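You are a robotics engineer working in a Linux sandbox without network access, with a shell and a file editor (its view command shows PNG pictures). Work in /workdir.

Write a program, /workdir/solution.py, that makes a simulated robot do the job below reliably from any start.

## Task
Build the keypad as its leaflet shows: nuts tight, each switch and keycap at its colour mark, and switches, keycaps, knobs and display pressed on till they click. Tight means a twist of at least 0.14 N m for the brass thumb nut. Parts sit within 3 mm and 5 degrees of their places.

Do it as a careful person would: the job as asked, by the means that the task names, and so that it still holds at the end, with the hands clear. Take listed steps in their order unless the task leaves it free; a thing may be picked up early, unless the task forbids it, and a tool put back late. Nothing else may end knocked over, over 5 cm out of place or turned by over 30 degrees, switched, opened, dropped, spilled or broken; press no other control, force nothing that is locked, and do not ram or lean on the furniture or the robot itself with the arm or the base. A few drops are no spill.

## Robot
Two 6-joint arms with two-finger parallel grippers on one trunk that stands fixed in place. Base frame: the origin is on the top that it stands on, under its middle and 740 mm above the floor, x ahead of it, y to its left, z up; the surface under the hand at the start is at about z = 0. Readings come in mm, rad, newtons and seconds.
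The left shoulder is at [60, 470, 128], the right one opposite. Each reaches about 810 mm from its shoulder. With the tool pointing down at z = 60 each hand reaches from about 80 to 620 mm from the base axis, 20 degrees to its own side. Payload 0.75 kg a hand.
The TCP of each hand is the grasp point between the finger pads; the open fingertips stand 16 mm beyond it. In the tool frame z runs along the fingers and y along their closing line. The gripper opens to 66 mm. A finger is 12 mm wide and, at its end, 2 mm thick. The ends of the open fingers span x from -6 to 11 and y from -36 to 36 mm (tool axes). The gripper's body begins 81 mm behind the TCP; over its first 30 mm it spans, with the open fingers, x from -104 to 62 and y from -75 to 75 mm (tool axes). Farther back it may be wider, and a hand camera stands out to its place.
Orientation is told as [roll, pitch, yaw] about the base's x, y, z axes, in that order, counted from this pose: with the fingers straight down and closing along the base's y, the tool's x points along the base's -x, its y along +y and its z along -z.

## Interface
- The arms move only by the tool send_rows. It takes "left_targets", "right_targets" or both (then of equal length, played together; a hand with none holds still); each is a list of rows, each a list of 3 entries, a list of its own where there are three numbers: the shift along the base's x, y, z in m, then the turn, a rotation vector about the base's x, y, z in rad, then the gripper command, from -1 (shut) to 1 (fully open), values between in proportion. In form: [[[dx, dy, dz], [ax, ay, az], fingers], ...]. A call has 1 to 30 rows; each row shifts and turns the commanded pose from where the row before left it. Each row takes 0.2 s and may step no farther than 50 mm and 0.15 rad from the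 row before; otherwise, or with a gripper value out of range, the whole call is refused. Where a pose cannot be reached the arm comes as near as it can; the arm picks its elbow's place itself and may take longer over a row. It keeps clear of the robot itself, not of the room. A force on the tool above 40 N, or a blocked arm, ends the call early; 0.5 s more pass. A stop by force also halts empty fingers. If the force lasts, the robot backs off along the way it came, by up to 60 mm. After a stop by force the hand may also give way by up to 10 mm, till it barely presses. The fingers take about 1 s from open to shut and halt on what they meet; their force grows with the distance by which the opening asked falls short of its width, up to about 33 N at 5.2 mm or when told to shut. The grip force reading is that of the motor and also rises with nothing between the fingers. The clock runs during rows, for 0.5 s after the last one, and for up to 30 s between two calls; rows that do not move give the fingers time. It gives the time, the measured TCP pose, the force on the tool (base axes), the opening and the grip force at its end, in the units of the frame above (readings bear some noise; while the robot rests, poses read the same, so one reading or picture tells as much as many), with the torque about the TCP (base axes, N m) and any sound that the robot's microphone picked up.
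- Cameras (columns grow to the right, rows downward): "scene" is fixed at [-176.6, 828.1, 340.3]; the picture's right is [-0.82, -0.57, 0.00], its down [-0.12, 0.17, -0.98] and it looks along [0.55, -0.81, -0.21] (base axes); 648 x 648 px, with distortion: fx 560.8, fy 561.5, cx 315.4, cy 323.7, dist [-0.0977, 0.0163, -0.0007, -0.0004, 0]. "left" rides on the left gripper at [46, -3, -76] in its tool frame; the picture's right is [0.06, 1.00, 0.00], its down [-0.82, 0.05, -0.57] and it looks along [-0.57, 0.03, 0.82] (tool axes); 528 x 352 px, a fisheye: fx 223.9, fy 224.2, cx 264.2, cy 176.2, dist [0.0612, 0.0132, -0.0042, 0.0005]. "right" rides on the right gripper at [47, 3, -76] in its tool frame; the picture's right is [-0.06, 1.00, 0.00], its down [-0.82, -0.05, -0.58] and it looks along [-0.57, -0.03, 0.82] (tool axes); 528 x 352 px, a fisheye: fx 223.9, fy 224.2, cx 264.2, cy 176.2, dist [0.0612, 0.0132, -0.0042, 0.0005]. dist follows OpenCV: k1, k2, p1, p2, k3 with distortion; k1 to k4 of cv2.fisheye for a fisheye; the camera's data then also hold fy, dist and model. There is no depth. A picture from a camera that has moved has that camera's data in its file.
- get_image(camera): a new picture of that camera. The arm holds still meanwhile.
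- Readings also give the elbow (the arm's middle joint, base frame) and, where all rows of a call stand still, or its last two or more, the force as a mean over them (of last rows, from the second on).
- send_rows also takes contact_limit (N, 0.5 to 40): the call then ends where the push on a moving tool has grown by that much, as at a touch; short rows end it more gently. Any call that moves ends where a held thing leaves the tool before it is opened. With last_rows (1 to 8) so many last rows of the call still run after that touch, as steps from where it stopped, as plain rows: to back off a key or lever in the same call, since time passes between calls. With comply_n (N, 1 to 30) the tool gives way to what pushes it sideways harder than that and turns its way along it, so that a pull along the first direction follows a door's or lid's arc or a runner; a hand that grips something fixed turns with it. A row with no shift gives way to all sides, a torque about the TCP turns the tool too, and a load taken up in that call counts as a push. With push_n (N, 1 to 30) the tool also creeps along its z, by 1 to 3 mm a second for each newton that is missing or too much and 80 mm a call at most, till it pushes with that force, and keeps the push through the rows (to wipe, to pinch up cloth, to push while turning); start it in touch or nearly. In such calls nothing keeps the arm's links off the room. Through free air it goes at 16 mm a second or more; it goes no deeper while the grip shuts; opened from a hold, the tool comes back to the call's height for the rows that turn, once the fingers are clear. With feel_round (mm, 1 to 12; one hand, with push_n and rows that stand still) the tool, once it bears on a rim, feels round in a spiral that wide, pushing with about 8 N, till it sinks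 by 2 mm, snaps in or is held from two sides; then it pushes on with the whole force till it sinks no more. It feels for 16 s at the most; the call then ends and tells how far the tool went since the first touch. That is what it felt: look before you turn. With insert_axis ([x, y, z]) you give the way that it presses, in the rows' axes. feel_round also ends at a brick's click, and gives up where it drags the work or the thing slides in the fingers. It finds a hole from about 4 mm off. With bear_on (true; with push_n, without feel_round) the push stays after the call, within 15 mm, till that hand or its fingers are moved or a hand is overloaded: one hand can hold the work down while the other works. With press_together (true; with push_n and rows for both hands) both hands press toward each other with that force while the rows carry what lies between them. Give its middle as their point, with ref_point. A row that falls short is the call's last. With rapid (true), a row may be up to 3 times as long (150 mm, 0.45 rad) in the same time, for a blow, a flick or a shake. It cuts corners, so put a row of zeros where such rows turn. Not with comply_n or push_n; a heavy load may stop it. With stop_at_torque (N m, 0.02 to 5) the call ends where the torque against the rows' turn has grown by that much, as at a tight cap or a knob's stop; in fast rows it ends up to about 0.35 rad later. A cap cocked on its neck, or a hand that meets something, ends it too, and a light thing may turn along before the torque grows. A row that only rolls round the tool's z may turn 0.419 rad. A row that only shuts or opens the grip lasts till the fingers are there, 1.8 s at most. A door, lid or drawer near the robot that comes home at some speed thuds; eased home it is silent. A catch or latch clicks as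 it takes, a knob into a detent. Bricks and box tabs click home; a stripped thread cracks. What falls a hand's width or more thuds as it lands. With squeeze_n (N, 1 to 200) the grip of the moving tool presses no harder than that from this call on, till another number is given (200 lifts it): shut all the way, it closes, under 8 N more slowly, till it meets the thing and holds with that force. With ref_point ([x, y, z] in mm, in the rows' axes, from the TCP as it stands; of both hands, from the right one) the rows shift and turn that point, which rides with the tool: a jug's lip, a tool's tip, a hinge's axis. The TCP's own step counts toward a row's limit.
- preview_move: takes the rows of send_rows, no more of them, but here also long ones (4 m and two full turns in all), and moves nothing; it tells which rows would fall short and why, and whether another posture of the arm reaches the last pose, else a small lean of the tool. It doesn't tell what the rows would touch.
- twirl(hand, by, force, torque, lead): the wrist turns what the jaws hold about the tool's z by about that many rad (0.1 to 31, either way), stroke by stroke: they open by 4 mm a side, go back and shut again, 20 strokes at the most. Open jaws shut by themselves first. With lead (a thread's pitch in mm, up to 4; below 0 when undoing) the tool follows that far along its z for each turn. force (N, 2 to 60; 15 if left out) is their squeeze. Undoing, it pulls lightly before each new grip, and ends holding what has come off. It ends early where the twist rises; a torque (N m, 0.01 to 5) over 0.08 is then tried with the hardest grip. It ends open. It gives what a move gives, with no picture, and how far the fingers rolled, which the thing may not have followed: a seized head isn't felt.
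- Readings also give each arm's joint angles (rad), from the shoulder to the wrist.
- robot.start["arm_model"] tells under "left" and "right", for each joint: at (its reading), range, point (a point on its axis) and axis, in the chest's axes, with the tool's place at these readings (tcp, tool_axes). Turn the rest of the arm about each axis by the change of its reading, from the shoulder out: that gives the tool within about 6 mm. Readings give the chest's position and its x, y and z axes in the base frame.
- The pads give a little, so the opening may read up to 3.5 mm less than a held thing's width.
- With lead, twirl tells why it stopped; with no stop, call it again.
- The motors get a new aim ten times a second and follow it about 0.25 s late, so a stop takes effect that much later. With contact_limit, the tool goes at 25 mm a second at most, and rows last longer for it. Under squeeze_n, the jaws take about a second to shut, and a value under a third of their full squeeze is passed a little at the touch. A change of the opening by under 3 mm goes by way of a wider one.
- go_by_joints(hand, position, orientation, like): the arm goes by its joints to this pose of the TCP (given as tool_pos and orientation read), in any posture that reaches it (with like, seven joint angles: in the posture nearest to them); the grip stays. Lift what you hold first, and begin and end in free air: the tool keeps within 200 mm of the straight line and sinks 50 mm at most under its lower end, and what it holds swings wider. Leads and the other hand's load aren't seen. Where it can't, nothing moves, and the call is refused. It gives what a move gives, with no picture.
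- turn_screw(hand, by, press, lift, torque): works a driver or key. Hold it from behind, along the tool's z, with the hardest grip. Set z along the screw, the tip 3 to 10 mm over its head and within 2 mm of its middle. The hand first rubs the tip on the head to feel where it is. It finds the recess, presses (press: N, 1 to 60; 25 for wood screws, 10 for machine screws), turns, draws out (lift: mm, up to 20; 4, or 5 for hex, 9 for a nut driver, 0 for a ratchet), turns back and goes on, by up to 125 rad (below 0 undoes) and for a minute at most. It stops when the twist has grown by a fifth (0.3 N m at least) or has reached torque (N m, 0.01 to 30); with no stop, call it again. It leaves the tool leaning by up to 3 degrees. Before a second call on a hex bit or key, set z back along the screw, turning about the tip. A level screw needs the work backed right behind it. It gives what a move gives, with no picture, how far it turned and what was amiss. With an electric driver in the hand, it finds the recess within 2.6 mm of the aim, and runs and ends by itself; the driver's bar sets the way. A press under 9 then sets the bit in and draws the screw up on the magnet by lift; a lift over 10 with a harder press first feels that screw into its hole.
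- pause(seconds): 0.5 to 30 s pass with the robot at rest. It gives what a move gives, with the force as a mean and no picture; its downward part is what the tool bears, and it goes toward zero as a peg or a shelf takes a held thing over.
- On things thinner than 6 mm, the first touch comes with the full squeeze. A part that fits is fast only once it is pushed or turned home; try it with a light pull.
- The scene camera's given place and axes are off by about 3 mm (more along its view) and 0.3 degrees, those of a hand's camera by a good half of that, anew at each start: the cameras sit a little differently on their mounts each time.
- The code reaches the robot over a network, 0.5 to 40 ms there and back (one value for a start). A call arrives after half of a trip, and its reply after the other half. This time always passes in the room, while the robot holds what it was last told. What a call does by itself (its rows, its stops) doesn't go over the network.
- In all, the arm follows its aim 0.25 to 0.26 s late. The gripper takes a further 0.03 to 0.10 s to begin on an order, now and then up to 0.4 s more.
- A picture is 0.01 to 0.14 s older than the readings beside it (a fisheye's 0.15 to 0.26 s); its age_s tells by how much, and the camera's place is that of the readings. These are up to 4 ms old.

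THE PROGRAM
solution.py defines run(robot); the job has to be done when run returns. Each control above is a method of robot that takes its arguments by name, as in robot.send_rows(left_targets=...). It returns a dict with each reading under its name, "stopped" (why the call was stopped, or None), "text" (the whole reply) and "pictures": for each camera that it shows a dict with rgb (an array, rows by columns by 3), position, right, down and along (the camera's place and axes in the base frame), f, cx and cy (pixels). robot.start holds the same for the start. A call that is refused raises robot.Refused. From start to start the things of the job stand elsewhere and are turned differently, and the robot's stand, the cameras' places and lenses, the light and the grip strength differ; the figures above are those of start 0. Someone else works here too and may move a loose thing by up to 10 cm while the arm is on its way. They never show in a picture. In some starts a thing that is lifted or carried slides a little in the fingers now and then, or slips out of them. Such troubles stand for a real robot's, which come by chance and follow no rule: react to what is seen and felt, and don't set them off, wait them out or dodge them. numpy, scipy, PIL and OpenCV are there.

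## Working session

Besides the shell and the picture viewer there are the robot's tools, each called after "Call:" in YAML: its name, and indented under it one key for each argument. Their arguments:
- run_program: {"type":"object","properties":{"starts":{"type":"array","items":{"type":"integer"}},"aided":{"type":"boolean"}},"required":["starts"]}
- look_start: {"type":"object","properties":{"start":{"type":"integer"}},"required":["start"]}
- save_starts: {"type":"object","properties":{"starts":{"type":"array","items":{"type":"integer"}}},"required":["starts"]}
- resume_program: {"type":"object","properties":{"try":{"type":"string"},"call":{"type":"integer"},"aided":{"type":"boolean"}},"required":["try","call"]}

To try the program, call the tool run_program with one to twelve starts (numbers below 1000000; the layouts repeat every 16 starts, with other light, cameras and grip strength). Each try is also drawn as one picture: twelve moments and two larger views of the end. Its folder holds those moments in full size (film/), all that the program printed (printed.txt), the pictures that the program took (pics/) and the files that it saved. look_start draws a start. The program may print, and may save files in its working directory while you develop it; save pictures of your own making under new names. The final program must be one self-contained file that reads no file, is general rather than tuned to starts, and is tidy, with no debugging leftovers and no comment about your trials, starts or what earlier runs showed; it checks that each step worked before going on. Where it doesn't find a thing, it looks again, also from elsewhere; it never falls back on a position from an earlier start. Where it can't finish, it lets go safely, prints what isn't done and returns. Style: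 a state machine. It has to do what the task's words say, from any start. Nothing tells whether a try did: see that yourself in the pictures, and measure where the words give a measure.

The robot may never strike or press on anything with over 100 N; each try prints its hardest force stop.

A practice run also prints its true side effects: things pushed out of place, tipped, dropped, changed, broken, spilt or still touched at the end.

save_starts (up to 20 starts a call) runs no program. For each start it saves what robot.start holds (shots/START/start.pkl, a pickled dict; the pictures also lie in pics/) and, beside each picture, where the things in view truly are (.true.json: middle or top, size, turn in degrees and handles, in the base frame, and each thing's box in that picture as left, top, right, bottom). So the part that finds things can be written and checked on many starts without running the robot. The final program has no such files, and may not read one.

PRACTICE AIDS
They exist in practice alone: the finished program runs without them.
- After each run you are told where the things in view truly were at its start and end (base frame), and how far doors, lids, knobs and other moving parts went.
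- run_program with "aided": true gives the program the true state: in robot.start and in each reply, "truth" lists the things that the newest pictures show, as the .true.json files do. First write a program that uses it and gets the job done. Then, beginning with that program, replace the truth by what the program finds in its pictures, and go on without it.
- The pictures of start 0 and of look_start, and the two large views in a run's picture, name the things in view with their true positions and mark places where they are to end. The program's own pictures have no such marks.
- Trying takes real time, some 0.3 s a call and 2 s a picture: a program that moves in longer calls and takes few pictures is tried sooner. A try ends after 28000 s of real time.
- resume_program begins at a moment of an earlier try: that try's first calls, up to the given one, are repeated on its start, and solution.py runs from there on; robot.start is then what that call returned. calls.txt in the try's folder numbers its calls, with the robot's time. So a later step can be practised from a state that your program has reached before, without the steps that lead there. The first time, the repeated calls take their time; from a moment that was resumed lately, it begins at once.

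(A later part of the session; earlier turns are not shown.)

```bash
cd /workdir; wc -l src/*.py; cat src/p_job.py
```

```text
   168 src/a_base.py
   165 src/b_view.py
    92 src/c_align.py
   228 src/d_boards.py
   209 src/e_small.py
   367 src/f_find.py
   346 src/m_arm.py
    84 src/n_survey.py
   190 src/o_plan.py
   872 src/p_job.py
  2721 total


# ---------------------------------------------------------------- the job

MOST_FAILURES = 14
LONGEST_JOB = 3500.0    # in seconds
OVER_KEYS = 56.0        # a height in the case's frame at which a part passes safely over all that is on it
GOOD_SHARE = 0.35       # of a large part's outline that a picture has to bear out
BOARD_FLOORS = (17, 4, 29)      # about how high a loose board lies: on the rack, on the bench, on the studs
SMALL_PARTS_REGION = np.array([(10, -580), (515, 140)])
BOARDS_REGION = np.array([(60, -120), (540, 450)])


class Step:
    """One board or small part that goes onto the case, or, without a place there, only out of its way."""

    def __init__(self, part, at=None, under=None, near=None):
        self.part, self.under, self.failures = part, under, 0
        self.near = near        # where to fetch it from, if that matters
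        self.mounted = False    # whether it has been let go on its seat
        self.snapped = False    # whether it has been heard to snap in
        self.twists = []        # what a nut has borne in each stroke
        self.board = part if isinstance(part, Board) else None
        if self.board:
            self.name, self.seat = part.name, pose(part.seat)
        else:
            self.kind, self.name = part[0], f"{part[1]} {part[0]}"
            self.shape, self.fitting = SHAPES[self.kind], FITTINGS[self.kind]
            self.seat = None if at is None else pose((*at, self.fitting.home))


def leaflet_steps():
    steps = []
    for board in BOARDS:
        steps.append(Step(board, under=steps[-1] if steps else None))
    plate = steps[-1]
    steps += [Step(("nut", "brass"), (x, STUD_Y), plate) for x in STUD_X]
    switches = [Step(("switch", colour), (KEY_X[colour], STUD_Y), plate) for colour in COLOURS]
    steps += switches + [Step(("cap", switch.part[1]), switch.seat[:2, 3], switch) for switch in switches]
    steps.append(Step(("display", "purple"), apply(pose(CIRCUIT.seat), HEADER.mean(axis=0))[:2], plate))
    return steps + [Step(("knob", "grey"), CIRCUIT.seat[:2] + at, plate) for at in ENCODERS]


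class Job:
    """The state machine. Each state is a method that returns the next state."""

    def __init__(self, robot):
        self.robot = robot
        self.left, self.right = Arm(robot, "left"), Arm(robot, "right")
        self.arm = self.left            # the arm at work; all poses are as this arm sees them
        self.to_do, self.done, self.left_undone = leaflet_steps(), [], []
        self.mat = self.case = self.case_goal = self.drag = None
        self.case_moves = 0
        self.case_seen = 0.0            # when a picture last bore out both the sides and the ends of the case
        self.overview = None            # a picture of the case from before a board in the hand hides it
        self.surveyed = self.second_round = False
        self.boards, self.homes = {}, {}    # where each loose board was last seen, and where it can be put back
        self.edge_grip = None           # the tool's pose in the frame of the board at hand, were it held by its edges
        self.suspects = None            # after a part has popped out, the steps that are still to be checked
        self.sightings = []
        self.target = None              # the sighting being fetched, with its pictures and its pose
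        self.grip = self.held = None    # the grip in use, and the pose of the held part in the tool's frame

    def run(self):
        state = self.survey
        while state:
            try:
                state = state()
            except Exception as trouble:
                log('TROUBLE',trouble,'' if isinstance(trouble,Trouble) else __import__('traceback').format_exc())  #dbg
                print(f"trouble in {state.__name__}: {trouble}")
                if state == self.finish or not self.to_do:
                    break
                self.step.failures += 1
                state = self.finish if self.step.failures > 2 * MOST_FAILURES else self.recover
        missing = [step.name for step in self.left_undone + self.to_do]
        missing += ["a part that popped out and did not click again"] * (self.right.clicks() < len(self.pressed()))
        print("not done: " + ", ".join(missing) if missing else "the keypad is built")

    @property
    def step(self):
        return self.to_do[0]

    # ------------------------------------------------------------ what lies where

    def pressed(self):
        """The steps done whose parts hold by a click."""
        return [step for step in self.done if not step.board and step.fitting.force]

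    def mounted_places(self):
        """The middles of the small parts that are on the keypad by now."""
        return [apply(self.case @ step.seat, step.shape.middle) for step in self.done if not step.board]

    def holding(self):
        """Whether the fingers' opening fits the grip in use; an indirect grip may have the part by its corners."""
        return self.arm.holds(self.grip.width, 2 if self.grip.direct else 9)

    def check_holding(self):
        if not self.holding():
            raise Trouble(f"the {self.step.name} is no longer in the hand")

    def keypad(self, *more):
        """The case with all that is on it by now, and with what these further steps add."""
        steps = self.done + list(more)
        blocks = [block(apply(step.seat, square(*step.shape.size)), step.fitting.home) for step in steps if not step.board]
        return stack([step.board for step in steps if step.board], blocks)

    def obstacles(self, but=None):
        """Boxes around the mat, the keypad and the loose small parts."""
        along = self.mat[1] - self.mat[0]
        boxes = [(level(self.mat[0], np.arctan2(along[1], along[0])), [(0, 0, -20), (np.linalg.norm(along), 840, MAT_TOP)])]
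        boxes += [(self.case, corners) for corners in self.keypad().blocks + [block(square(*CASE.size), -20)]]
        boxes += [(self.case, block(circle(6, STUD_TOP, (x, STUD_Y)), 0)) for x in STUD_X]
        for sighting in self.sightings:
            score, part = sighting.best()
            if sighting is not but and score > 0.75:
                boxes.append((sighting.fits[part][1], block(square(*SHAPES[part[0]].size + 2), -10)))
            elif sighting is not but and sighting.clearness > 0.25:
                boxes.append((pose(sighting.at), block(square(22, 22, 8), -20)))
        return boxes

    def free_spot(self, near):
        """A bare place on the mat, close to a point."""
        boards = [footprint(CASE, self.case)] + [footprint(board, frame) for board, frame in self.boards.items()]

        def cost(spot):
            room = [np.linalg.norm((spot - sighting.at)[:2]) - 12 for sighting in self.sightings]
            room += [-inside(corners, spot) for corners in boards]
            room += [inside(self.mat, spot), 540 - reach_of("right", spot)]
            return shortfall(np.array(room) / 42) + np.linalg.norm((spot - near)[:2]) / 600

        return min(ground_grid((210, -370), (440, 10), MAT_TOP, 12.0).reshape(-1, 3), key=cost)

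    def look_past(self, view):
        """A copy of the picture without the pixels of the thing in the hand."""
        view = copy(view)
        if self.held is not None:
            corners = self.step.board.rim if self.step.board else self.step.shape.corners
            view.blank(apply(view.tool @ self.held, corners))
        return view

    def search(self, board, last_seen, floors):
        """Looks for a large part where it was last seen, then all over the arm's side. Returns its pose."""
        self.arm.gap = self.arm.gap if self.held is not None else FULL_OPENING
        for all_over in (False, True):
            views = [self.look_past(view) for view in look_from(self.arm, SURVEYS[self.arm.side] * all_over)]
            at = (locate(views, board, floors, BENCH)[0] if all_over else last_seen)[:3, 3]
            views = []
            for _ in range(4):
                views.append(self.look_past(look_at(self.arm, at, 105, views)))
                frame, shares = locate(views, board, floors, at[:2] + [[-170], [170]])
                if min(shares) > GOOD_SHARE and len(views) > 1:
                    return frame
                if shares[0] > GOOD_SHARE:
                    at = (at + frame[:3, 3]) / 2
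                elif len(views) > 1:
                    break
        raise Trouble(f"the {board.name} is not to be seen")

    def find_case(self):
        self.case = self.search(self.keypad(), self.case, [MAT_TOP + CASE_FEET])
        self.case_seen = self.arm.reply["time"]

    def sees_case(self, views):
        """Updates the case's pose if these pictures bear it out. Its ends, which may glare, need not show every time."""
        keypad, now = self.keypad(), self.arm.reply["time"]
        rounds = [(4, NEAR, True), (4, WIDE, True)] + [(1.5, NEAR, False)] * (now < self.case_seen + 90)
        for lengthwise, reaches, with_ends in rounds:
            frame, (sides, ends) = follow_outlines(views, keypad, level(self.case[:3, 3], yaw_of(self.case)),
                                                   (lengthwise, 4, 3, 0.006, 0.006, 0.03), reaches)
            counts = follow_outlines.last  #dbg
            newest = follow_outlines(views[-1:], keypad, frame, (1, 1, 1, 0.003, 0.003, 0.005), (3, 2))[1][0]
            log('  case #%d'%views[-1].n,ps(frame),'by',(inverse(self.case)@frame)[:3,3].round(1),'%.2f %.2f'%(sides,ends),*counts,'newest %.2f'%newest)  #dbg
            shown = ends > GOOD_SHARE * (0.6 if sides > 0.6 else 1)
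            if sides > GOOD_SHARE and newest > 0.6 * GOOD_SHARE and (shown or not with_ends):
                self.case, self.case_seen = frame, now if with_ends else self.case_seen
                return True
        return False

    def measure_case(self, views):
        if not self.sees_case(views):
            self.arm.rise(30)
            self.find_case()
            raise Trouble("the case was not where it had been")

    def use(self, arm):
        if arm is not self.arm:
            park(self.arm)
            self.arm = arm
            self.find_case()

    def sight(self, views, region):
        """Renews the sightings in a region as far as these pictures show it, the wanted part on the keypad included."""
        self.sightings = [old for old in self.sightings if np.any(old.at[:2] < region[0])
                          or np.any(old.at[:2] > region[1]) or not clear_views(views, old.at, 1)]
        found = find_sightings(views, footprint(CASE, self.case), region)
        self.sightings += found
        if self.done and not self.step.board:
            for sighting in found:
                if sighting.best()[0] < 0.92 and sighting.score(self.step.part) < 0.74 and sighting.clearness > 0.15:
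                    sighting.try_lying(views, self.step.part)
            self.sightings += find_strays(views, self.case, self.mat, self.step.part, self.mounted_places())

    def look_along_keypad(self):
        views = []
        for x in (-75, -75, 0, 0, 75, 75):
            views.append(look_at(self.arm, apply(self.case, (x, 0, 20)), 55, views[-1:], self.obstacles()))
        return views

    def look_around(self, at):
        views, self.arm.gap = [], FULL_OPENING
        for _ in range(3):
            views.append(look_at(self.arm, at, 100, views))
        self.sight(views, np.clip(at[:2] + [[-130], [130]], *SMALL_PARTS_REGION))

    def seen_on_seat(self, view):
        """Whether the part shows on its seat, in this picture or else in one from elsewhere."""
        step, views = self.step, [view]
        while True:
            self.measure_case(views[-1:])
            seat = self.case @ step.seat
            score, frame = Matcher(views[-1], apply(seat, step.shape.middle), step.shape, 6).match(seat)
            log('  on seat %.2f'%score,(inverse(seat)@frame)[:2,3].round(1),paint_of(patches_of(views[-1:],step.kind,frame),step.kind,frame))  #dbg
            bare = likeness(views[-1:], "switch", self.case @ step.under.seat) if step.kind == "cap" else 0
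            seen = score > max(SHOWN[step.kind], bare) and np.linalg.norm(step_to(seat, frame)[:2]) < 4
            if seen or len(views) > 1:
                return seen
            views.append(look_at(self.arm, seat[:3, 3], 55, views, self.obstacles()))

    # ------------------------------------------------------------ states: the course of the job

    def survey(self):
        """Calibrates both arms and notes where the boards, the mat, the case and the small parts lie."""
        self.arm = self.left
        views = calibrate(self.left)
        self.boards = {board: locate(views, board, BOARD_FLOORS[:2], BOARDS_REGION)[0] for board in BOARDS}
        self.arm = self.right
        views = calibrate(self.right)
        self.mat = find_mat(views)
        self.case, shares = locate(views, CASE, [MAT_TOP + CASE_FEET], BENCH)
        if min(shares) < GOOD_SHARE:
            self.find_case()
        self.sight(views, SMALL_PARTS_REGION)
        align(self.right, views, touch_mat(self.right, [self.free_spot(near) for near in TOUCH_PLACES]))
        self.mat, self.surveyed = find_mat(views), True
        if min(shares) > GOOD_SHARE:
            self.case = follow_outlines(views, CASE, self.case, (8, 8, 10, 0.01, 0.01, 0.05), WIDE)[0]
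        log('  case after touches',ps(self.case))  #dbg
        return self.choose_step

    def choose_step(self):
        while self.to_do and (self.step.failures > MOST_FAILURES or self.step.under in self.left_undone):
            self.left_undone.append(self.to_do.pop(0))
        if not self.to_do and self.left_undone and not self.second_round:
            self.to_do, self.left_undone, self.second_round = self.left_undone, [], True
            for step in self.to_do:
                step.failures = 1
        if not (self.to_do and self.step.mounted):
            self.doubt_a_part()
        if not self.to_do or self.arm.reply["time"] > LONGEST_JOB:
            return self.finish
        if not self.surveyed:
            return self.survey
        if self.step.seat is not None and self.plan_case():
            return self.clear_way
        self.use(self.left if self.step.board else self.right)
        if self.step.mounted:
            return self.check_board if self.step.board else self.check_part
        return self.find_board if self.step.board else self.find_part

    def doubt_a_part(self):
        """If a part has popped out, puts one of those near the hand at that time back on the list."""
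        if self.right.clicks() >= len(self.pressed()):
            self.suspects = None
        elif self.suspects is None:
            hand = inverse(self.case) @ self.right.popped_at
            on_top = [step for step in self.pressed() if all(other.under is not step for other in self.done)]
< truncated lines 290-598 >
...  if step.mounted:    # it may have caught the thread, and the case would come along
                return self.take_nut_anew
        upright, lowest = tilt_of(frame) < 0.16, step.shape.lowest(frame)
        frame = level(frame[:3, 3], yaw_of(frame)) if upright else frame
        # On the bench, the floor tells the height better than the pictures do.
        lift = MAT_TOP * (inside(self.mat, sighting.at) + lowest > 0.5) - step.shape.lowest(frame)
        if not sighting.floor and (upright or abs(lift) < 5):
            frame = raised(frame, lift)
        grip = self.choose_grip(grips(arm.side, step.kind, frame, self.obstacles(but=sighting)))
        log('  grip cost %.2f'%grip.cost,'direct',grip.direct,'gap',grip.gap,ps(grip.part@grip.tool@hand_down((0,0,0))))  #dbg
        self.grip, arm.gap, frame = grip, grip.gap, grip.part
        arm.arrive(raised(frame @ grip.tool, 35))
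        lean, standing = 0.1 * (not upright), upright and not sighting.floor
        spreads = (3, 3, 3 * (not standing), lean, lean, max(lean, 0.15 * bool(step.shape.period)))
        clear = apply(frame, step.shape.corners)[:, 2].max() + 3 - apply(frame @ grip.tool, finger_points(20))[:, 2].min()
        for height in (clear, 4):
            sighting.views = ([] if standing else sighting.views) + [arm.look()]
            frame = fit_shape(patches_of(sighting.views, step.kind, frame), step.part, frame, spreads, (3, 2, 1, 0, 0))
            score = likeness(sighting.views[-1:], step.kind, frame)
            log('  pre #%d'%sighting.views[-1].n,ps(frame),'%.2f'%score)  #dbg
            if score < 0.3:
                raise Trouble(f"the {step.name} has moved")
            arm.land(raised(frame @ grip.tool, height), 1.2 if height > 4 else 0.8)
        arm.sink_to((frame @ grip.tool)[2, 3])
        arm.set_gap(0, HARDEST if grip.direct else 12)
        if not self.holding():
            arm.set_gap(grip.gap)
            raise Trouble(f"the fingers missed the {step.name}")
        # The pads centre and square the part; they leave its place and its lean along their faces as it was.
        off = step_to(inverse(grip.tool), inverse(arm.true_pose()) @ frame)
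        self.held = nudged(inverse(grip.tool), off * (1, 0, 1, 0, 1, 0))
        log('  shut',arm.reading('opening'),'off',off.round(2))  #dbg
        self.sightings = [other for other in self.sightings if np.linalg.norm((other.at - sighting.at)[:2]) > 12]
        arm.shift(35 * UP, pace=12)
        self.check_holding()
        return self.check_hold if grip.direct and step.seat is not None else self.set_part_down

    def measure_part(self):
        """Updates the pose of the part in the hand. One picture tells little of its depth and lean."""
        arm, step = self.arm, self.step
        self.check_holding()
        view = arm.look().in_tool()
        patches = patches_of([view], step.kind, self.held)
        frame = fit_shape(patches, step.part, self.held, (4, 0.5, 4, 0.01, 0.15, 0.01), (4, 3, 2, 1, 0, 0, 0))
        loose = frame  #dbg
        if abs(step_to(self.held, frame)[4]) < 0.2:
            before, after = (apply(entry, step.shape.middle) - view.camera[:3, 3] for entry in (self.held, frame))
            across_sight = np.linalg.norm(np.cross(unit(before), after))
            slid = abs(after[2] - before[2]) > (2.5 if across_sight > 1.5 else 4.5)
            shift = after * (1 if slid else before[2] / after[2]) - before
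            frame = fit_shape(patches, step.part, pose(shift) @ self.held, (2, 0.5, 2 * slid, 0, 0, 0), (1, 0, 0))
        log('  hold #%d'%view.n,'loose',(step_to(self.held,loose)*[1,1,1,57,57,57]).round(1),'%.2f'%likeness([view],step.kind,loose),'taken',step_to(self.held,frame)[:3].round(1),'%.2f'%likeness([view],step.kind,frame),'at',frame[:3,3].round(1))  #dbg
        gain = likeness([view], step.kind, frame) - likeness([view], step.kind, self.held)
        log('    gain %.2f'%gain)  #dbg
        if gain > 0.03 or gain > -0.02 and np.linalg.norm(step_to(self.held, frame)[:3]) < 1.2:
            self.held = frame

    def set_part_down(self):
        """Stands the part on a bare place, as upright as it goes, to take it anew from there."""
        arm, step = self.arm, self.step
        spot = self.free_spot(np.array([300, -230, 0]))
        goal = setting_down(arm.side, step.kind, self.held, spot, self.obstacles())
        arm.arrive(raised(goal, 35))
        self.measure_part()
        goal = setting_down(arm.side, step.kind, self.held, spot, self.obstacles())
        log('  set down',ps(goal@self.held),'tool',ps(goal@hand_down((0,0,0))))  #dbg
        arm.arrive(raised(goal, 20), over=0)
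        arm.land(raised(goal, 10), 2.0)
        arm.feel_down(18)
        frame = arm.true_pose() @ self.held
        arm.set_gap(arm.reading("opening") + LETTING_GO)
        self.held = None
        self.sightings.append(Sighting(apply(frame, step.shape.middle), 0.5, {step.part: (0.76, frame)}, disturbed=True))
        step.failures += 1
        arm.rise(45)
        return self.choose_step

    # ------------------------------------------------------------ states: mounting a small part

    def at_seat(self, tool, height):
        """This tool pose, given in the part's frame, with the part this high over its seat and either way round."""
        # The camera sees the case best when it looks from the middle toward the nearer end.
        seat, side = self.step.seat, self.arm.side
        tools = [self.case @ seat @ level((0, 0, 0), np.pi * (seat[0, 3] < 0) + turn) @ tool for turn in (0, np.pi)]
        return raised(tools[strain(side, tools[0]) > strain(side, tools[1]) + 0.4], height)

    def mounting_pose(self, height):
        """The tool pose that has the held part this high over where it first meets its seat."""
        return self.at_seat(inverse(self.held), self.step.fitting.entry - self.step.fitting.home + height)

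    def check_hold(self):
        """Measures the part in the fingers against the bare mat beside the keypad."""
        tool = self.mounting_pose(20)
        tool[:2, 3] = self.free_spot(tool[:3, 3])[:2]
        self.arm.go(tool)
        self.measure_part()
        off = step_to(inverse(self.grip.tool), self.held)
        if abs(off[0]) > 4 or not -3 < off[2] < 3.5 or abs(off[4]) > 0.1:
            return self.set_part_down
        return self.align_part

    def align_part(self):
        """Looks at the seat and brings the part close over it."""
        arm = self.arm
        arm.arrive(self.mounting_pose(OVER_KEYS - self.step.fitting.entry) @ pose((-30, 0, 0)))
        overview = self.look_past(arm.look())
        self.measure_case([overview])
        arm.land(self.mounting_pose(12), attempts=1)
        self.measure_case([overview, self.look_past(arm.look())])
        for _ in range(2):
            miss = arm.land(self.mounting_pose(8), 0.55, attempts=5)
            log('  hover miss',(step_to(arm.true_pose(), self.mounting_pose(8))*[1,1,1,57,57,57]).round(1))  #dbg
            if np.linalg.norm(miss[:2]) < 0.7 and abs(miss[2]) < 3:
                break
        self.check_holding()
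        return self.start_nut if self.step.kind == "nut" else self.press_part

    def above_seat(self):
        return (inverse(self.case @ self.step.seat) @ self.arm.true_pose() @ self.held)[:3, 3]

    def clicks_due(self):
        """The count of clicks once this part and all before it are home."""
        return max(self.arm.clicks(), len(self.pressed())) + 1

    def let_go(self, width):
        """Opens the fingers while they still press a little; easing off fully would wrench the part sideways."""
        self.arm.ease_off(0.5)
        self.arm.set_gap(width + LETTING_GO)
        self.held, self.step.mounted = None, True
        self.arm.rise(60)

    def press_part(self):
        """Presses the part on until it clicks; where it bears on a rim, the hand feels round for the way in."""
        arm, step = self.arm, self.step
        heard, found = len(arm.sounds), step.fitting.found - step.fitting.home
        arm.press(step.fitting.force, self.above_seat()[2] + 6, self.clicks_due(), self.above_seat()[2] - found)
        log('  pressed',arm.sounds[heard:],self.above_seat().round(1))  #dbg
        if SNAP not in arm.sounds[heard:] and self.above_seat()[2] > found and self.holding():
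            arm.ease_off()
            arm.feel_round(step.fitting.force)
            log('  felt round',arm.sounds[heard:],self.above_seat().round(1))  #dbg
        step.snapped, (*aside, height) = SNAP in arm.sounds[heard:], self.above_seat()
        sunk = -2.5 < height < found and np.hypot(*aside) < 2.5 and step.kind != "cap" and self.holding()
        if not step.snapped and not sunk:
            raise Trouble(f"the {step.name} did not go in")
        self.let_go(self.grip.width)
        return self.step_done if step.snapped else self.check_part

    def reach_around(self, room):
        """Centres the fingers, open by this much more than its width, around the part on its seat."""
        arm, around = self.arm, self.at_seat(direct_grip(self.step.kind), 0.5)
        arm.gap = self.step.shape.size[0] + room
        arm.arrive(raised(around, 30))
        arm.land(raised(around, 4), 0.7)
        arm.sink_to(around[2, 3])

    def reseat(self):
        """Draws the part up a little and presses it down again, for a catch that has let go takes only then.

        The switch under a keycap takes only once the keycap has come off it, so that goes higher, held lightly."""
        arm, loaded = self.arm, self.arm.aim
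        if self.step.kind == "cap":
            arm.ease_off()
            arm.set_gap(0, 4)
            arm.draw_up(4.5, step=3)
            arm.set_gap(0)
        else:
            arm.draw_up(1.5, step=3)
        arm.move(line(arm.aim, loaded, 2.0) + [loaded] * 3)

    def press_again(self):
        """Takes hold of a part on its seat that has not clicked or may have popped out, and presses it home."""
        arm, step = self.arm, self.step
        width, heard, due = step.shape.size[0], len(arm.sounds), self.clicks_due()
        self.reach_around(14)
        arm.set_gap(0)
        log('  regrip',arm.reading('opening'),arm.clicks()-due)  #dbg
        if not arm.holds(width, 3):
            arm.set_gap(width + LETTING_GO)
            arm.rise(45)
            return self.take_back
        arm.press(step.fitting.force + 2, 8, due)
        log('  pressed again',arm.clicks()-due)  #dbg
        if arm.clicks() < due and arm.holds(width, 3):
            z=arm.read_pose()[2,3]  #dbg
            self.reseat()
            log('  reseated','%.1f'%(arm.read_pose()[2,3]-z),arm.sounds[heard:],arm.reading('opening'),arm.clicks()-due)  #dbg
        self.let_go(width)
        sounds = arm.sounds[heard:]
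        step.snapped |= SNAP in sounds
        if sum(sounds) < 0 or sounds[-1:] == [POP]:
            raise Trouble(f"the {step.name} popped out")
        return self.step_done if step.snapped else self.take_back

    def take_back(self):
        """The part is not home, so it counts as a loose part that lies on the keypad."""
        step = self.step
        frame, step.mounted, step.snapped, step.twists = self.case @ step.seat, False, False, []
        self.suspects = None
        self.look_around(frame[:3, 3])
        self.sightings.append(Sighting(apply(frame, step.shape.middle), 0.5, {step.part: (0.76, frame)}, True, frame[2, 3]))
        raise Trouble(f"the {step.name} is not home")

    def check_part(self):
        """Looks whether the part that was let go is on its seat."""
        self.arm.gap = 40
        self.arm.go(self.at_seat(grip_pose((0, 0, 0)) @ pose((-15, 0, 0)), 48))
        if not self.seen_on_seat(self.arm.look()):
            return self.take_back
        if self.step.kind == "nut":
            return self.take_nut_anew
        return self.step_done if self.arm.clicks() > len(self.pressed()) else self.press_again

    # ------------------------------------------------------------ states: the nuts

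    def start_nut(self):
        """Sets the nut onto the stud and loosens the grip."""
        arm = self.arm
        if not arm.feel_down(13):
            raise Trouble("the nut did not meet the stud")
        log('  on stud',self.above_seat().round(1))  #dbg
        self.held, self.step.mounted = None, True
        arm.set_gap(0, 15)
        return self.run_nut_down

    def regrip_nut(self, squeeze):
        """Opens the fingers, rolls back, and shuts them again around the stud. Returns whether they hold the nut."""
        arm = self.arm
        arm.set_gap(28)
        between_tips = apply(arm.true_pose(), TIPS - (NUT_OFF_MIDDLE, 0, 0))
        off = apply(self.case @ self.step.seat, 5.5 * UP) - between_tips
        arm.shift(np.clip(0.4 * off, -2, 2))
        arm.roll_to(-2.2)
        arm.set_gap(0, squeeze)
        log('    regrip off',off.round(1),'op',arm.reading('opening'))  #dbg
        return arm.holds(self.step.shape.size[0])

    def leave_nut(self):
        self.arm.set_gap(self.step.shape.size[0] + LETTING_GO)
        self.arm.rise(45)

    def run_nut_down(self):
        """Turns the nut with a light grip until it goes hard."""
        for _ in range(14):
            if self.arm.roll_to(2.5, stop_at_torque=0.1) or not self.regrip_nut(15):
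                break
        self.leave_nut()
        return self.check_part

    def take_nut_anew(self):
        self.reach_around(12)
        return self.tighten_nut

    def twist_nut(self, idle):
        """One short stroke. Returns the highest twist that the nut has borne, beyond the wrist's idle twist."""
        twists = []
        while len(twists) < 5 and self.arm.sure_of_aim and max(twists, default=0) < TIGHT + 0.05:
            self.arm.roll(0.2, 0.1)
            twists.append(self.arm.twist() - idle)
        log('    twists',np.round(twists,2),'idle %.2f'%idle)  #dbg
        return max(twists, default=0)

    def tighten_nut(self):
        """Turns the nut with the hardest grip until it has twice borne more than the twist asked for."""
        arm, step, idle = self.arm, self.step, []
        for _ in range(3):
            arm.roll(0.1)
            idle.append(arm.twist())
        for stroke in range(6):
            if not arm.sure_of_aim or not self.regrip_nut(HARDEST):
                break
            step.twists.append(self.twist_nut(np.mean(idle)))
            if sorted([0] + step.twists)[-2] > TIGHT + (0.03 if len(step.twists) < 6 else 0.01):
                self.leave_nut()
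                return self.step_done
            if stroke and max(step.twists[-2:]) < 0.06 and step.failures < MOST_FAILURES and self.regrip_nut(15):
                step.failures, step.twists = step.failures + 1, []
                return self.run_nut_down
        bare_stud = stroke == 0 and arm.reading("opening") < 8
        self.leave_nut()
        if bare_stud:
            return self.take_back
        raise Trouble("the nut is not tight yet")


def run(robot):
    Job(robot).run()
```

```bash
cd /workdir; sed -n 252,570p src/p_job.py
```

```text
        while self.to_do and (self.step.failures > MOST_FAILURES or self.step.under in self.left_undone):
            self.left_undone.append(self.to_do.pop(0))
        if not self.to_do and self.left_undone and not self.second_round:
            self.to_do, self.left_undone, self.second_round = self.left_undone, [], True
            for step in self.to_do:
                step.failures = 1
        if not (self.to_do and self.step.mounted):
            self.doubt_a_part()
        if not self.to_do or self.arm.reply["time"] > LONGEST_JOB:
            return self.finish
        if not self.surveyed:
            return self.survey
        if self.step.seat is not None and self.plan_case():
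            return self.clear_way
        self.use(self.left if self.step.board else self.right)
        if self.step.mounted:
            return self.check_board if self.step.board else self.check_part
        return self.find_board if self.step.board else self.find_part

    def doubt_a_part(self):
        """If a part has popped out, puts one of those near the hand at that time back on the list."""
        if self.right.clicks() >= len(self.pressed()):
            self.suspects = None
        elif self.suspects is None:
            hand = inverse(self.case) @ self.right.popped_at
            on_top = [step for step in self.pressed() if all(other.under is not step for other in self.done)]
            on_top.sort(key=lambda step: np.linalg.norm(step_to(hand, step.seat)[:2]))
            # The nearest one is the likeliest by far, and its catch does not take at every try.
            self.suspects = on_top[:1] * 4 + on_top[1:3] + on_top[:1] * 2
        self.suspects = self.suspects and [step for step in self.suspects if step in self.done]
        if self.suspects:
            self.redo(self.suspects.pop(0))

    def redo(self, step):
        step.twists = []
        self.done.remove(step)
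        self.to_do.insert(0, step)

    def plan_case(self):
        """Whether the case has to be moved; if so, sets its goal and the next drag toward it."""
        for_boards = self.step.board is not None
        now = awkwardness(self.case, for_boards, self.mat)
        margin = 0.9 if self.case_goal is None and (self.done or self.case_moves) else 0.3
        if now > margin and self.case_goal is None:
            self.case_goal = place_for_case(
                self.case, for_boards, self.mat, [point for board, frame in self.boards.items() for point in apply(frame, board.rim)],
                [sighting.at for sighting in self.sightings if sighting.best()[0] > 0.75])
        self.drag = None
        if now > margin and now > awkwardness(self.case_goal, for_boards, self.mat) + margin and self.case_moves < 14:
            top = max([CASE.size[2]] + [step.board.seat[2] + step.board.size[2] for step in self.done if step.board])
            self.drag = next_drag(self.case, self.case_goal, self.mat, top, self.obstacles(), self.arm.side)
        log('  awkward %.2f'%now,'goal',None if self.case_goal is None else (ps(self.case_goal),'%.2f'%awkwardness(self.case_goal,for_boards,self.mat)),self.drag and (self.drag.side,self.drag.end,ps(self.drag.way[-1])))  #dbg
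        self.case_goal = self.case_goal if self.drag else None
        return self.drag is not None

    def clear_way(self):
        """Has a small part set aside if it lies where the case is to go."""
        self.case_moves += 1
        for sighting in self.sightings:
            score, part = sighting.best()
            if score > 0.75 and self.case_moves < 8 and in_the_way(self.drag.way, self.case_goal, sighting.at)[0]:
                self.to_do.insert(0, Step(part, near=sighting.at))
                return self.choose_step
        return self.move_case

    def step_done(self):
        log('DONE',self.step.name,'failures',self.step.failures)  #dbg
        self.done.append(self.to_do.pop(0))
        return self.choose_step

    def recover(self):
        """Lifts the hand clear, and goes on with or without the part in it."""
        if self.held is None and self.arm.gap == 0:
            self.arm.set_gap(max(self.arm.reading("opening") + LETTING_GO, STUD_GAP))
        self.arm.rise(50)
        if self.held is None:
            return self.choose_step
        if not self.holding():
            return self.lose_part
        if self.step.board:
            return self.put_board_back
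        take_anew = self.step.failures % 3 == 0 or self.step.seat is None or not self.grip.direct
        return self.set_part_down if take_anew else self.check_hold

    def lose_part(self):
        """The part has left the fingers; it is looked for where it may have fallen."""
        at = apply(self.arm.true_pose(), self.held[:3, 3])
        print(f"the {self.step.name} slipped out of the fingers")
        self.held = None
        self.arm.set_gap(FULL_OPENING)
        if self.step.board:
            self.boards[self.step.board] = pose(np.r_[at[:2], RACK_TOP])
        else:
            self.look_around(at * (1, 1, 0) + 15 * UP)
            if beside_case(self.case, at)[0] < 5:
                floor = self.case[2, 3] + STRAY_FLOOR
                self.sightings.append(Sighting(np.r_[at[:2], floor + 7], 0.6, {}, floor=floor))
        return self.choose_step

    def finish(self):
        if self.held is not None:
            self.put_board_back() if self.step.board else self.set_part_down()
        self.arm.rise(30)
        park(self.arm)

    # ------------------------------------------------------------ states: the case and the boards

    def move_case(self):
        """Leads one end of the case toward where both arms reach it, by the stud or by the nut on it."""
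        self.use(self.left if self.drag.side == "left" else self.right)
        arm, end, grip = self.arm, self.drag.end, self.drag.grip
        arm.gap = FULL_OPENING
        arm.arrive(raised(self.case @ grip, 50))
        if not self.sees_case([arm.look()]):
            self.find_case()
            arm.arrive(raised(self.case @ grip, 50))
        arm.gap = STUD_GAP
        arm.land(raised(self.case @ grip, 8), 1.5)
        arm.sink_to((self.case @ grip)[2, 3] + 1.5)
        arm.set_gap(0)
        log('  shut',arm.reading('opening'),arm.reading('finger_force'))  #dbg
        nuts = [step for step in self.done if not step.board and step.kind == "nut" and step.seat[0, 3] * end > 0]
        if arm.holds(SHAPES["nut"].size[0] if nuts else 5):
            floor = arm.true_pose()[2, 3]
            arm.draw_up(6, step=8)
            way = dragged(self.case, end, self.drag.way[-1])
            lift = step_to(arm.to_read(way[0] @ grip), arm.aim)
            log('  lifted',lift.round(2),'real %.1f'%(arm.true_pose()[2,3]-floor))  #dbg
            stopped = arm.follow([nudged(arm.to_read(frame @ grip), lift) for frame in way[1:] + way[-1:]])
            for _ in range(3):
                short = step_to(arm.true_pose(), way[-1] @ grip)[:2]
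                if not stopped and np.linalg.norm(short) > 5:
                    stopped = arm.shift(np.clip(short, -20, 20), pace=6, rest=2)
            self.case = raised(arm.true_pose() @ inverse(grip), floor - arm.true_pose()[2, 3])
            log('  at end real %.1f'%(arm.true_pose()[2,3]-floor),arm.reading('contact_force'))  #dbg
            arm.sink_to(floor + 2, beyond=20)
        arm.set_gap(STUD_GAP)
        arm.rise(50)
        for step in nuts:
            self.redo(step)
        self.find_case()
        return self.choose_step

    def find_board(self):
        """Takes a close look at the case and at the board, and chooses the grip."""
        arm, board = self.arm, self.step.board
        arm.gap = FULL_OPENING
        if self.step.failures:
            self.boards[board] = self.search(board, self.boards[board], BOARD_FLOORS)
        lying, seat = self.boards[board], self.case @ self.step.seat
        if board is DAMPER and np.sin(yaw_of(lying)) > 0:
            lying = lying @ level((0, 0, 0), np.pi)
        tool = min(board_grips(), key=lambda grip: strain(arm.side, lying @ grip) + strain(arm.side, seat @ grip)
                   + reach_of(arm.side, (seat @ grip)[:3, 3]) / 500)
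        # A board that has come to lie on the case hides it; it goes back to its place first.
        on_case = beside_case(self.case, apply(lying, board.rim)).min() < 3 and board in self.homes
        if not on_case:
            arm.go(board_view(seat, tool))
            self.overview = arm.look()
            self.measure_case([self.overview])
        arm.arrive(board_view(lying, tool))
        view = arm.look()
        lying, shares = follow_outlines([view], board, lying, (6, 6, 4, 0.1, 0.02, 0.05), WIDE[1:])
        log('  board #%d'%view.n,ps(lying),shares.round(2),*follow_outlines.last)  #dbg
        if min(shares) < 0.7 * GOOD_SHARE:
            raise Trouble(f"the {board.name} is not where it had been")
        if not on_case:
            self.homes.setdefault(board, lying)
        self.edge_grip, self.grip = tool, Grip(0, lying, tool, board.size[1], board.size[1] + 14, not on_case)
        # Inside the case's rim there is no room for a finger beside the circuit board.
        if board is CIRCUIT:
            self.grip = Grip(0, lying, by_header(tool), 5, 18, not on_case)
        return self.pick_board

    def pick_board(self):
        arm, grip = self.arm, self.grip
        tool = grip.part @ grip.tool
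        arm.gap = min(grip.gap, FULL_OPENING)
        arm.land(raised(tool, 10), 1.2)
        if grip.direct and grip.part[2, 3] > RACK_TOP - 5:
            arm.sink_to(tool[2, 3])
        else:
            arm.feel_down(arm.true_pose()[2, 3] - tool[2, 3] + 2, ease=0.4)
        arm.set_gap(0)
        log('  shut',arm.reading('opening'),(inverse(tool)@arm.true_pose())[:3,3].round(1))  #dbg
        if not self.holding():
            arm.set_gap(grip.gap)
            raise Trouble(f"the fingers missed the {self.step.name}")
        self.held = inverse(arm.true_pose()) @ grip.part
        arm.shift(40 * UP, pace=10)
        self.check_holding()
        return self.lay_board if grip.direct else self.put_board_back

    def put_board_back(self):
        arm, home = self.arm, self.homes[self.step.board]
        arm.arrive(raised(home @ inverse(self.held), 30), pace=30)
        arm.feel_down(34)
        arm.set_gap(self.grip.width + LETTING_GO)
        self.held, self.boards[self.step.board] = None, home
        self.step.failures += 1
        arm.rise(45)
        return self.choose_step

    def measure_board(self, view, spreads, reaches):
        """Updates the pose of the board in the hand. Returns whether the picture bears it out."""
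        self.check_holding()
        frame, shares = follow_outlines([view], self.step.board, view.tool @ self.held, spreads, reaches)
        log('  held #%d'%view.n,ps(inverse(view.tool@self.held)@frame),shares.round(2),*follow_outlines.last,'to seat',ps(inverse(self.case@self.step.seat)@frame))  #dbg
        # Seen from the header in the board's middle, its ends lie too far off.
        shown = (shares[0] if self.step.board is CIRCUIT else min(shares)) > 0.7 * GOOD_SHARE
        if shown:
            self.held = inverse(view.tool) @ frame
        return shown

    def lay_board(self):
        """Lowers the board over the studs and lets go above its seat, for it to slide down them."""
        arm, step = self.arm, self.step

        def goal(height):
            return raised(self.case @ step.seat @ inverse(self.held), height)

        arm.arrive(goal(38), pace=30)
        view = arm.look()
        if not (self.measure_board(view, (2, 2, 2, 0.03, 0.03, 0.02), NEAR)
                or self.measure_board(view, (6, 6, 6, 0.1, 0.1, 0.05), (20,) + WIDE)):
            raise Trouble(f"the {step.name} has shifted in the fingers")
        hover = STUD_TOP - step.seat[2, 3] + 5
        for _ in range(4):
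            arm.land(goal(hover), 0.6)
            view = arm.look()
            self.measure_board(view, (1, 1, 1.5, 0.01, 0.015, 0.01), NEAR)
            self.measure_case([self.overview, self.look_past(view)])
            log('  holes',self.hole_misses().round(1).tolist())  #dbg
            if np.linalg.norm(self.hole_misses()[:, :2], axis=1).max() < 1.0:
                break
        arm.sink_to(goal(2)[2, 3])
        self.measure_board(arm.look(), (2, 2, 2, 0.03, 0.05, 0.02), NEAR)
        log('  holes sunk',self.hole_misses().round(1).tolist())  #dbg
        if self.hole_misses()[:, 2].max() > -1.5:
            raise Trouble(f"the {step.name} did not go over the studs")
        arm.set_gap(self.grip.gap if step.board is CIRCUIT else self.grip.width + LETTING_GO)
        self.held, step.mounted = None, True
        arm.rise(45)
        return self.check_board

    def hole_misses(self):
        """Where the holes of the board in the hand are, each counted from the top of its stud."""
        studs = np.array([(x, STUD_Y, STUD_TOP) for x in STUD_X])
        holes = (studs - self.step.seat[:3, 3]) * (1, 1, 0)
        return apply(inverse(self.case) @ self.arm.true_pose() @ self.held, holes) - studs

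    def check_board(self):
        """Looks whether the board lies flat on its seat, judged against the case in the same picture."""
        arm, step = self.arm, self.step
        self.boards[step.board] = self.case @ step.seat
        arm.gap, step.mounted = FULL_OPENING, False
        arm.go(board_view(self.case @ step.seat, self.edge_grip), over=0)
        view, below = arm.look(), self.keypad()
        below.blocks = self.keypad(step).blocks
        case, shares = follow_outlines([view], below, self.case, (4, 4, 3, 0.006, 0.006, 0.03))
        log('  case under it',(inverse(self.case)@case)[:3,3].round(1),shares.round(2),*follow_outlines.last)  #dbg
        self.case = case if shares[0] > GOOD_SHARE else self.case
        frame, shares = follow_outlines([view], step.board, self.case @ step.seat, (3, 3, 3, 0.03, 0.03, 0.02))
        off = step_to(self.case @ step.seat, frame)
        log('  laid #%d'%view.n,ps(inverse(self.case@step.seat)@frame),shares.round(2),*follow_outlines.last)  #dbg
        if min(shares) < 0.7 * GOOD_SHARE or np.linalg.norm(off[:3] / (3, 3, 4)) > 1 or np.linalg.norm(off[3:]) > 0.045:
            raise Trouble(f"the {step.name} does not lie on its seat")
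        del self.boards[step.board]
        return self.step_done

    # ------------------------------------------------------------ states: fetching a small part

    def taken_for(self):
        return shared_out(self.sightings, [step.part for step in self.to_do + self.left_undone if step.seat is not None])

    def find_part(self):
        """Takes a close look at the likeliest sighting of the part."""
        arm, part, taken_for = self.arm, self.step.part, self.taken_for()
        arm.gap = FULL_OPENING
        ratings = {sighting: sighting.rating(part, taken_for.get(sighting)) for sighting in self.sightings}
        likely = [sighting for sighting in self.sightings if part not in sighting.ruled_out and ratings[sighting] > 0.33]
        if self.step.near is not None:
            likely = [sighting for sighting in likely if np.linalg.norm(sighting.at - self.step.near) < 25]
            if not likely:
                self.to_do.pop(0)
                return self.choose_step
        if not likely:
            self.sight(look_from(arm, SURVEYS[arm.side]) + self.look_along_keypad(), SMALL_PARTS_REGION)
            self.step.failures += 2
            raise Trouble(f"the {self.step.name} had to be searched for anew")
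        sighting = self.target = max(likely, key=ratings.get)
        expected = sighting.best()[0] > 0.75 and not sighting.floor
        known = self.mounted_places() + [other.at for other in self.sightings
                                         if other is not sighting and other.best()[0] > max(0.85, other.score(part) + 0.1)]
        sighting.ruled_out.add(part)
        sighting.inspect(lambda earlier: look_at(arm, sighting.at, 35, earlier, self.obstacles()), part, known)
        log('  inspect',part,sighting.at.round(),[v.n for v in sighting.views],'K' if sighting.floor else '',{p[0][:3]+p[1][:3]:round(f[0],2) for p,f in sighting.fits.items() if p},ps(sighting.fits[part][1]) if part in sighting.fits else '')  #dbg
        # On the keypad, a part's dark edges hardly show.
        least = max((0.55 if sighting.floor else 0.68) - 0.012 * self.step.failures, 0.6 if part[0] == "cap" else 0.48)
        least += BURIAL_COST * burial(sighting.middle(part), self.case, self.mat) if part in sighting.fits else 0
        if sighting.score(part) > least:
            self.sightings += [new for new in sighting.split_off(part)
                               if all(np.linalg.norm((new.at - old.at)[:2]) > 10 for old in self.sightings)]
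            # Another part may fit a little better as long as that one has been seen elsewhere.
            if sighting.score(part) >= max(sighting.score(self.taken_for().get(sighting)), sighting.best()[0] - 0.1):
                sighting.ruled_out.clear()
                self.sightings = [other for other in self.sightings if other is sighting or not other.floor]
                return self.pick_part
        if sighting.floor:
            self.sightings.remove(sighting)
        elif expected and sighting.best()[0] < 0.68:
            self.look_around(sighting.at)
            raise Trouble(f"the {self.step.name} is not where it had been")
        return self.find_part

    def choose_grip(self, options):
        """The best grip that the arm can get to; what has been tried on this sighting counts for less."""
        arm, tried = self.arm, self.target.tried
```

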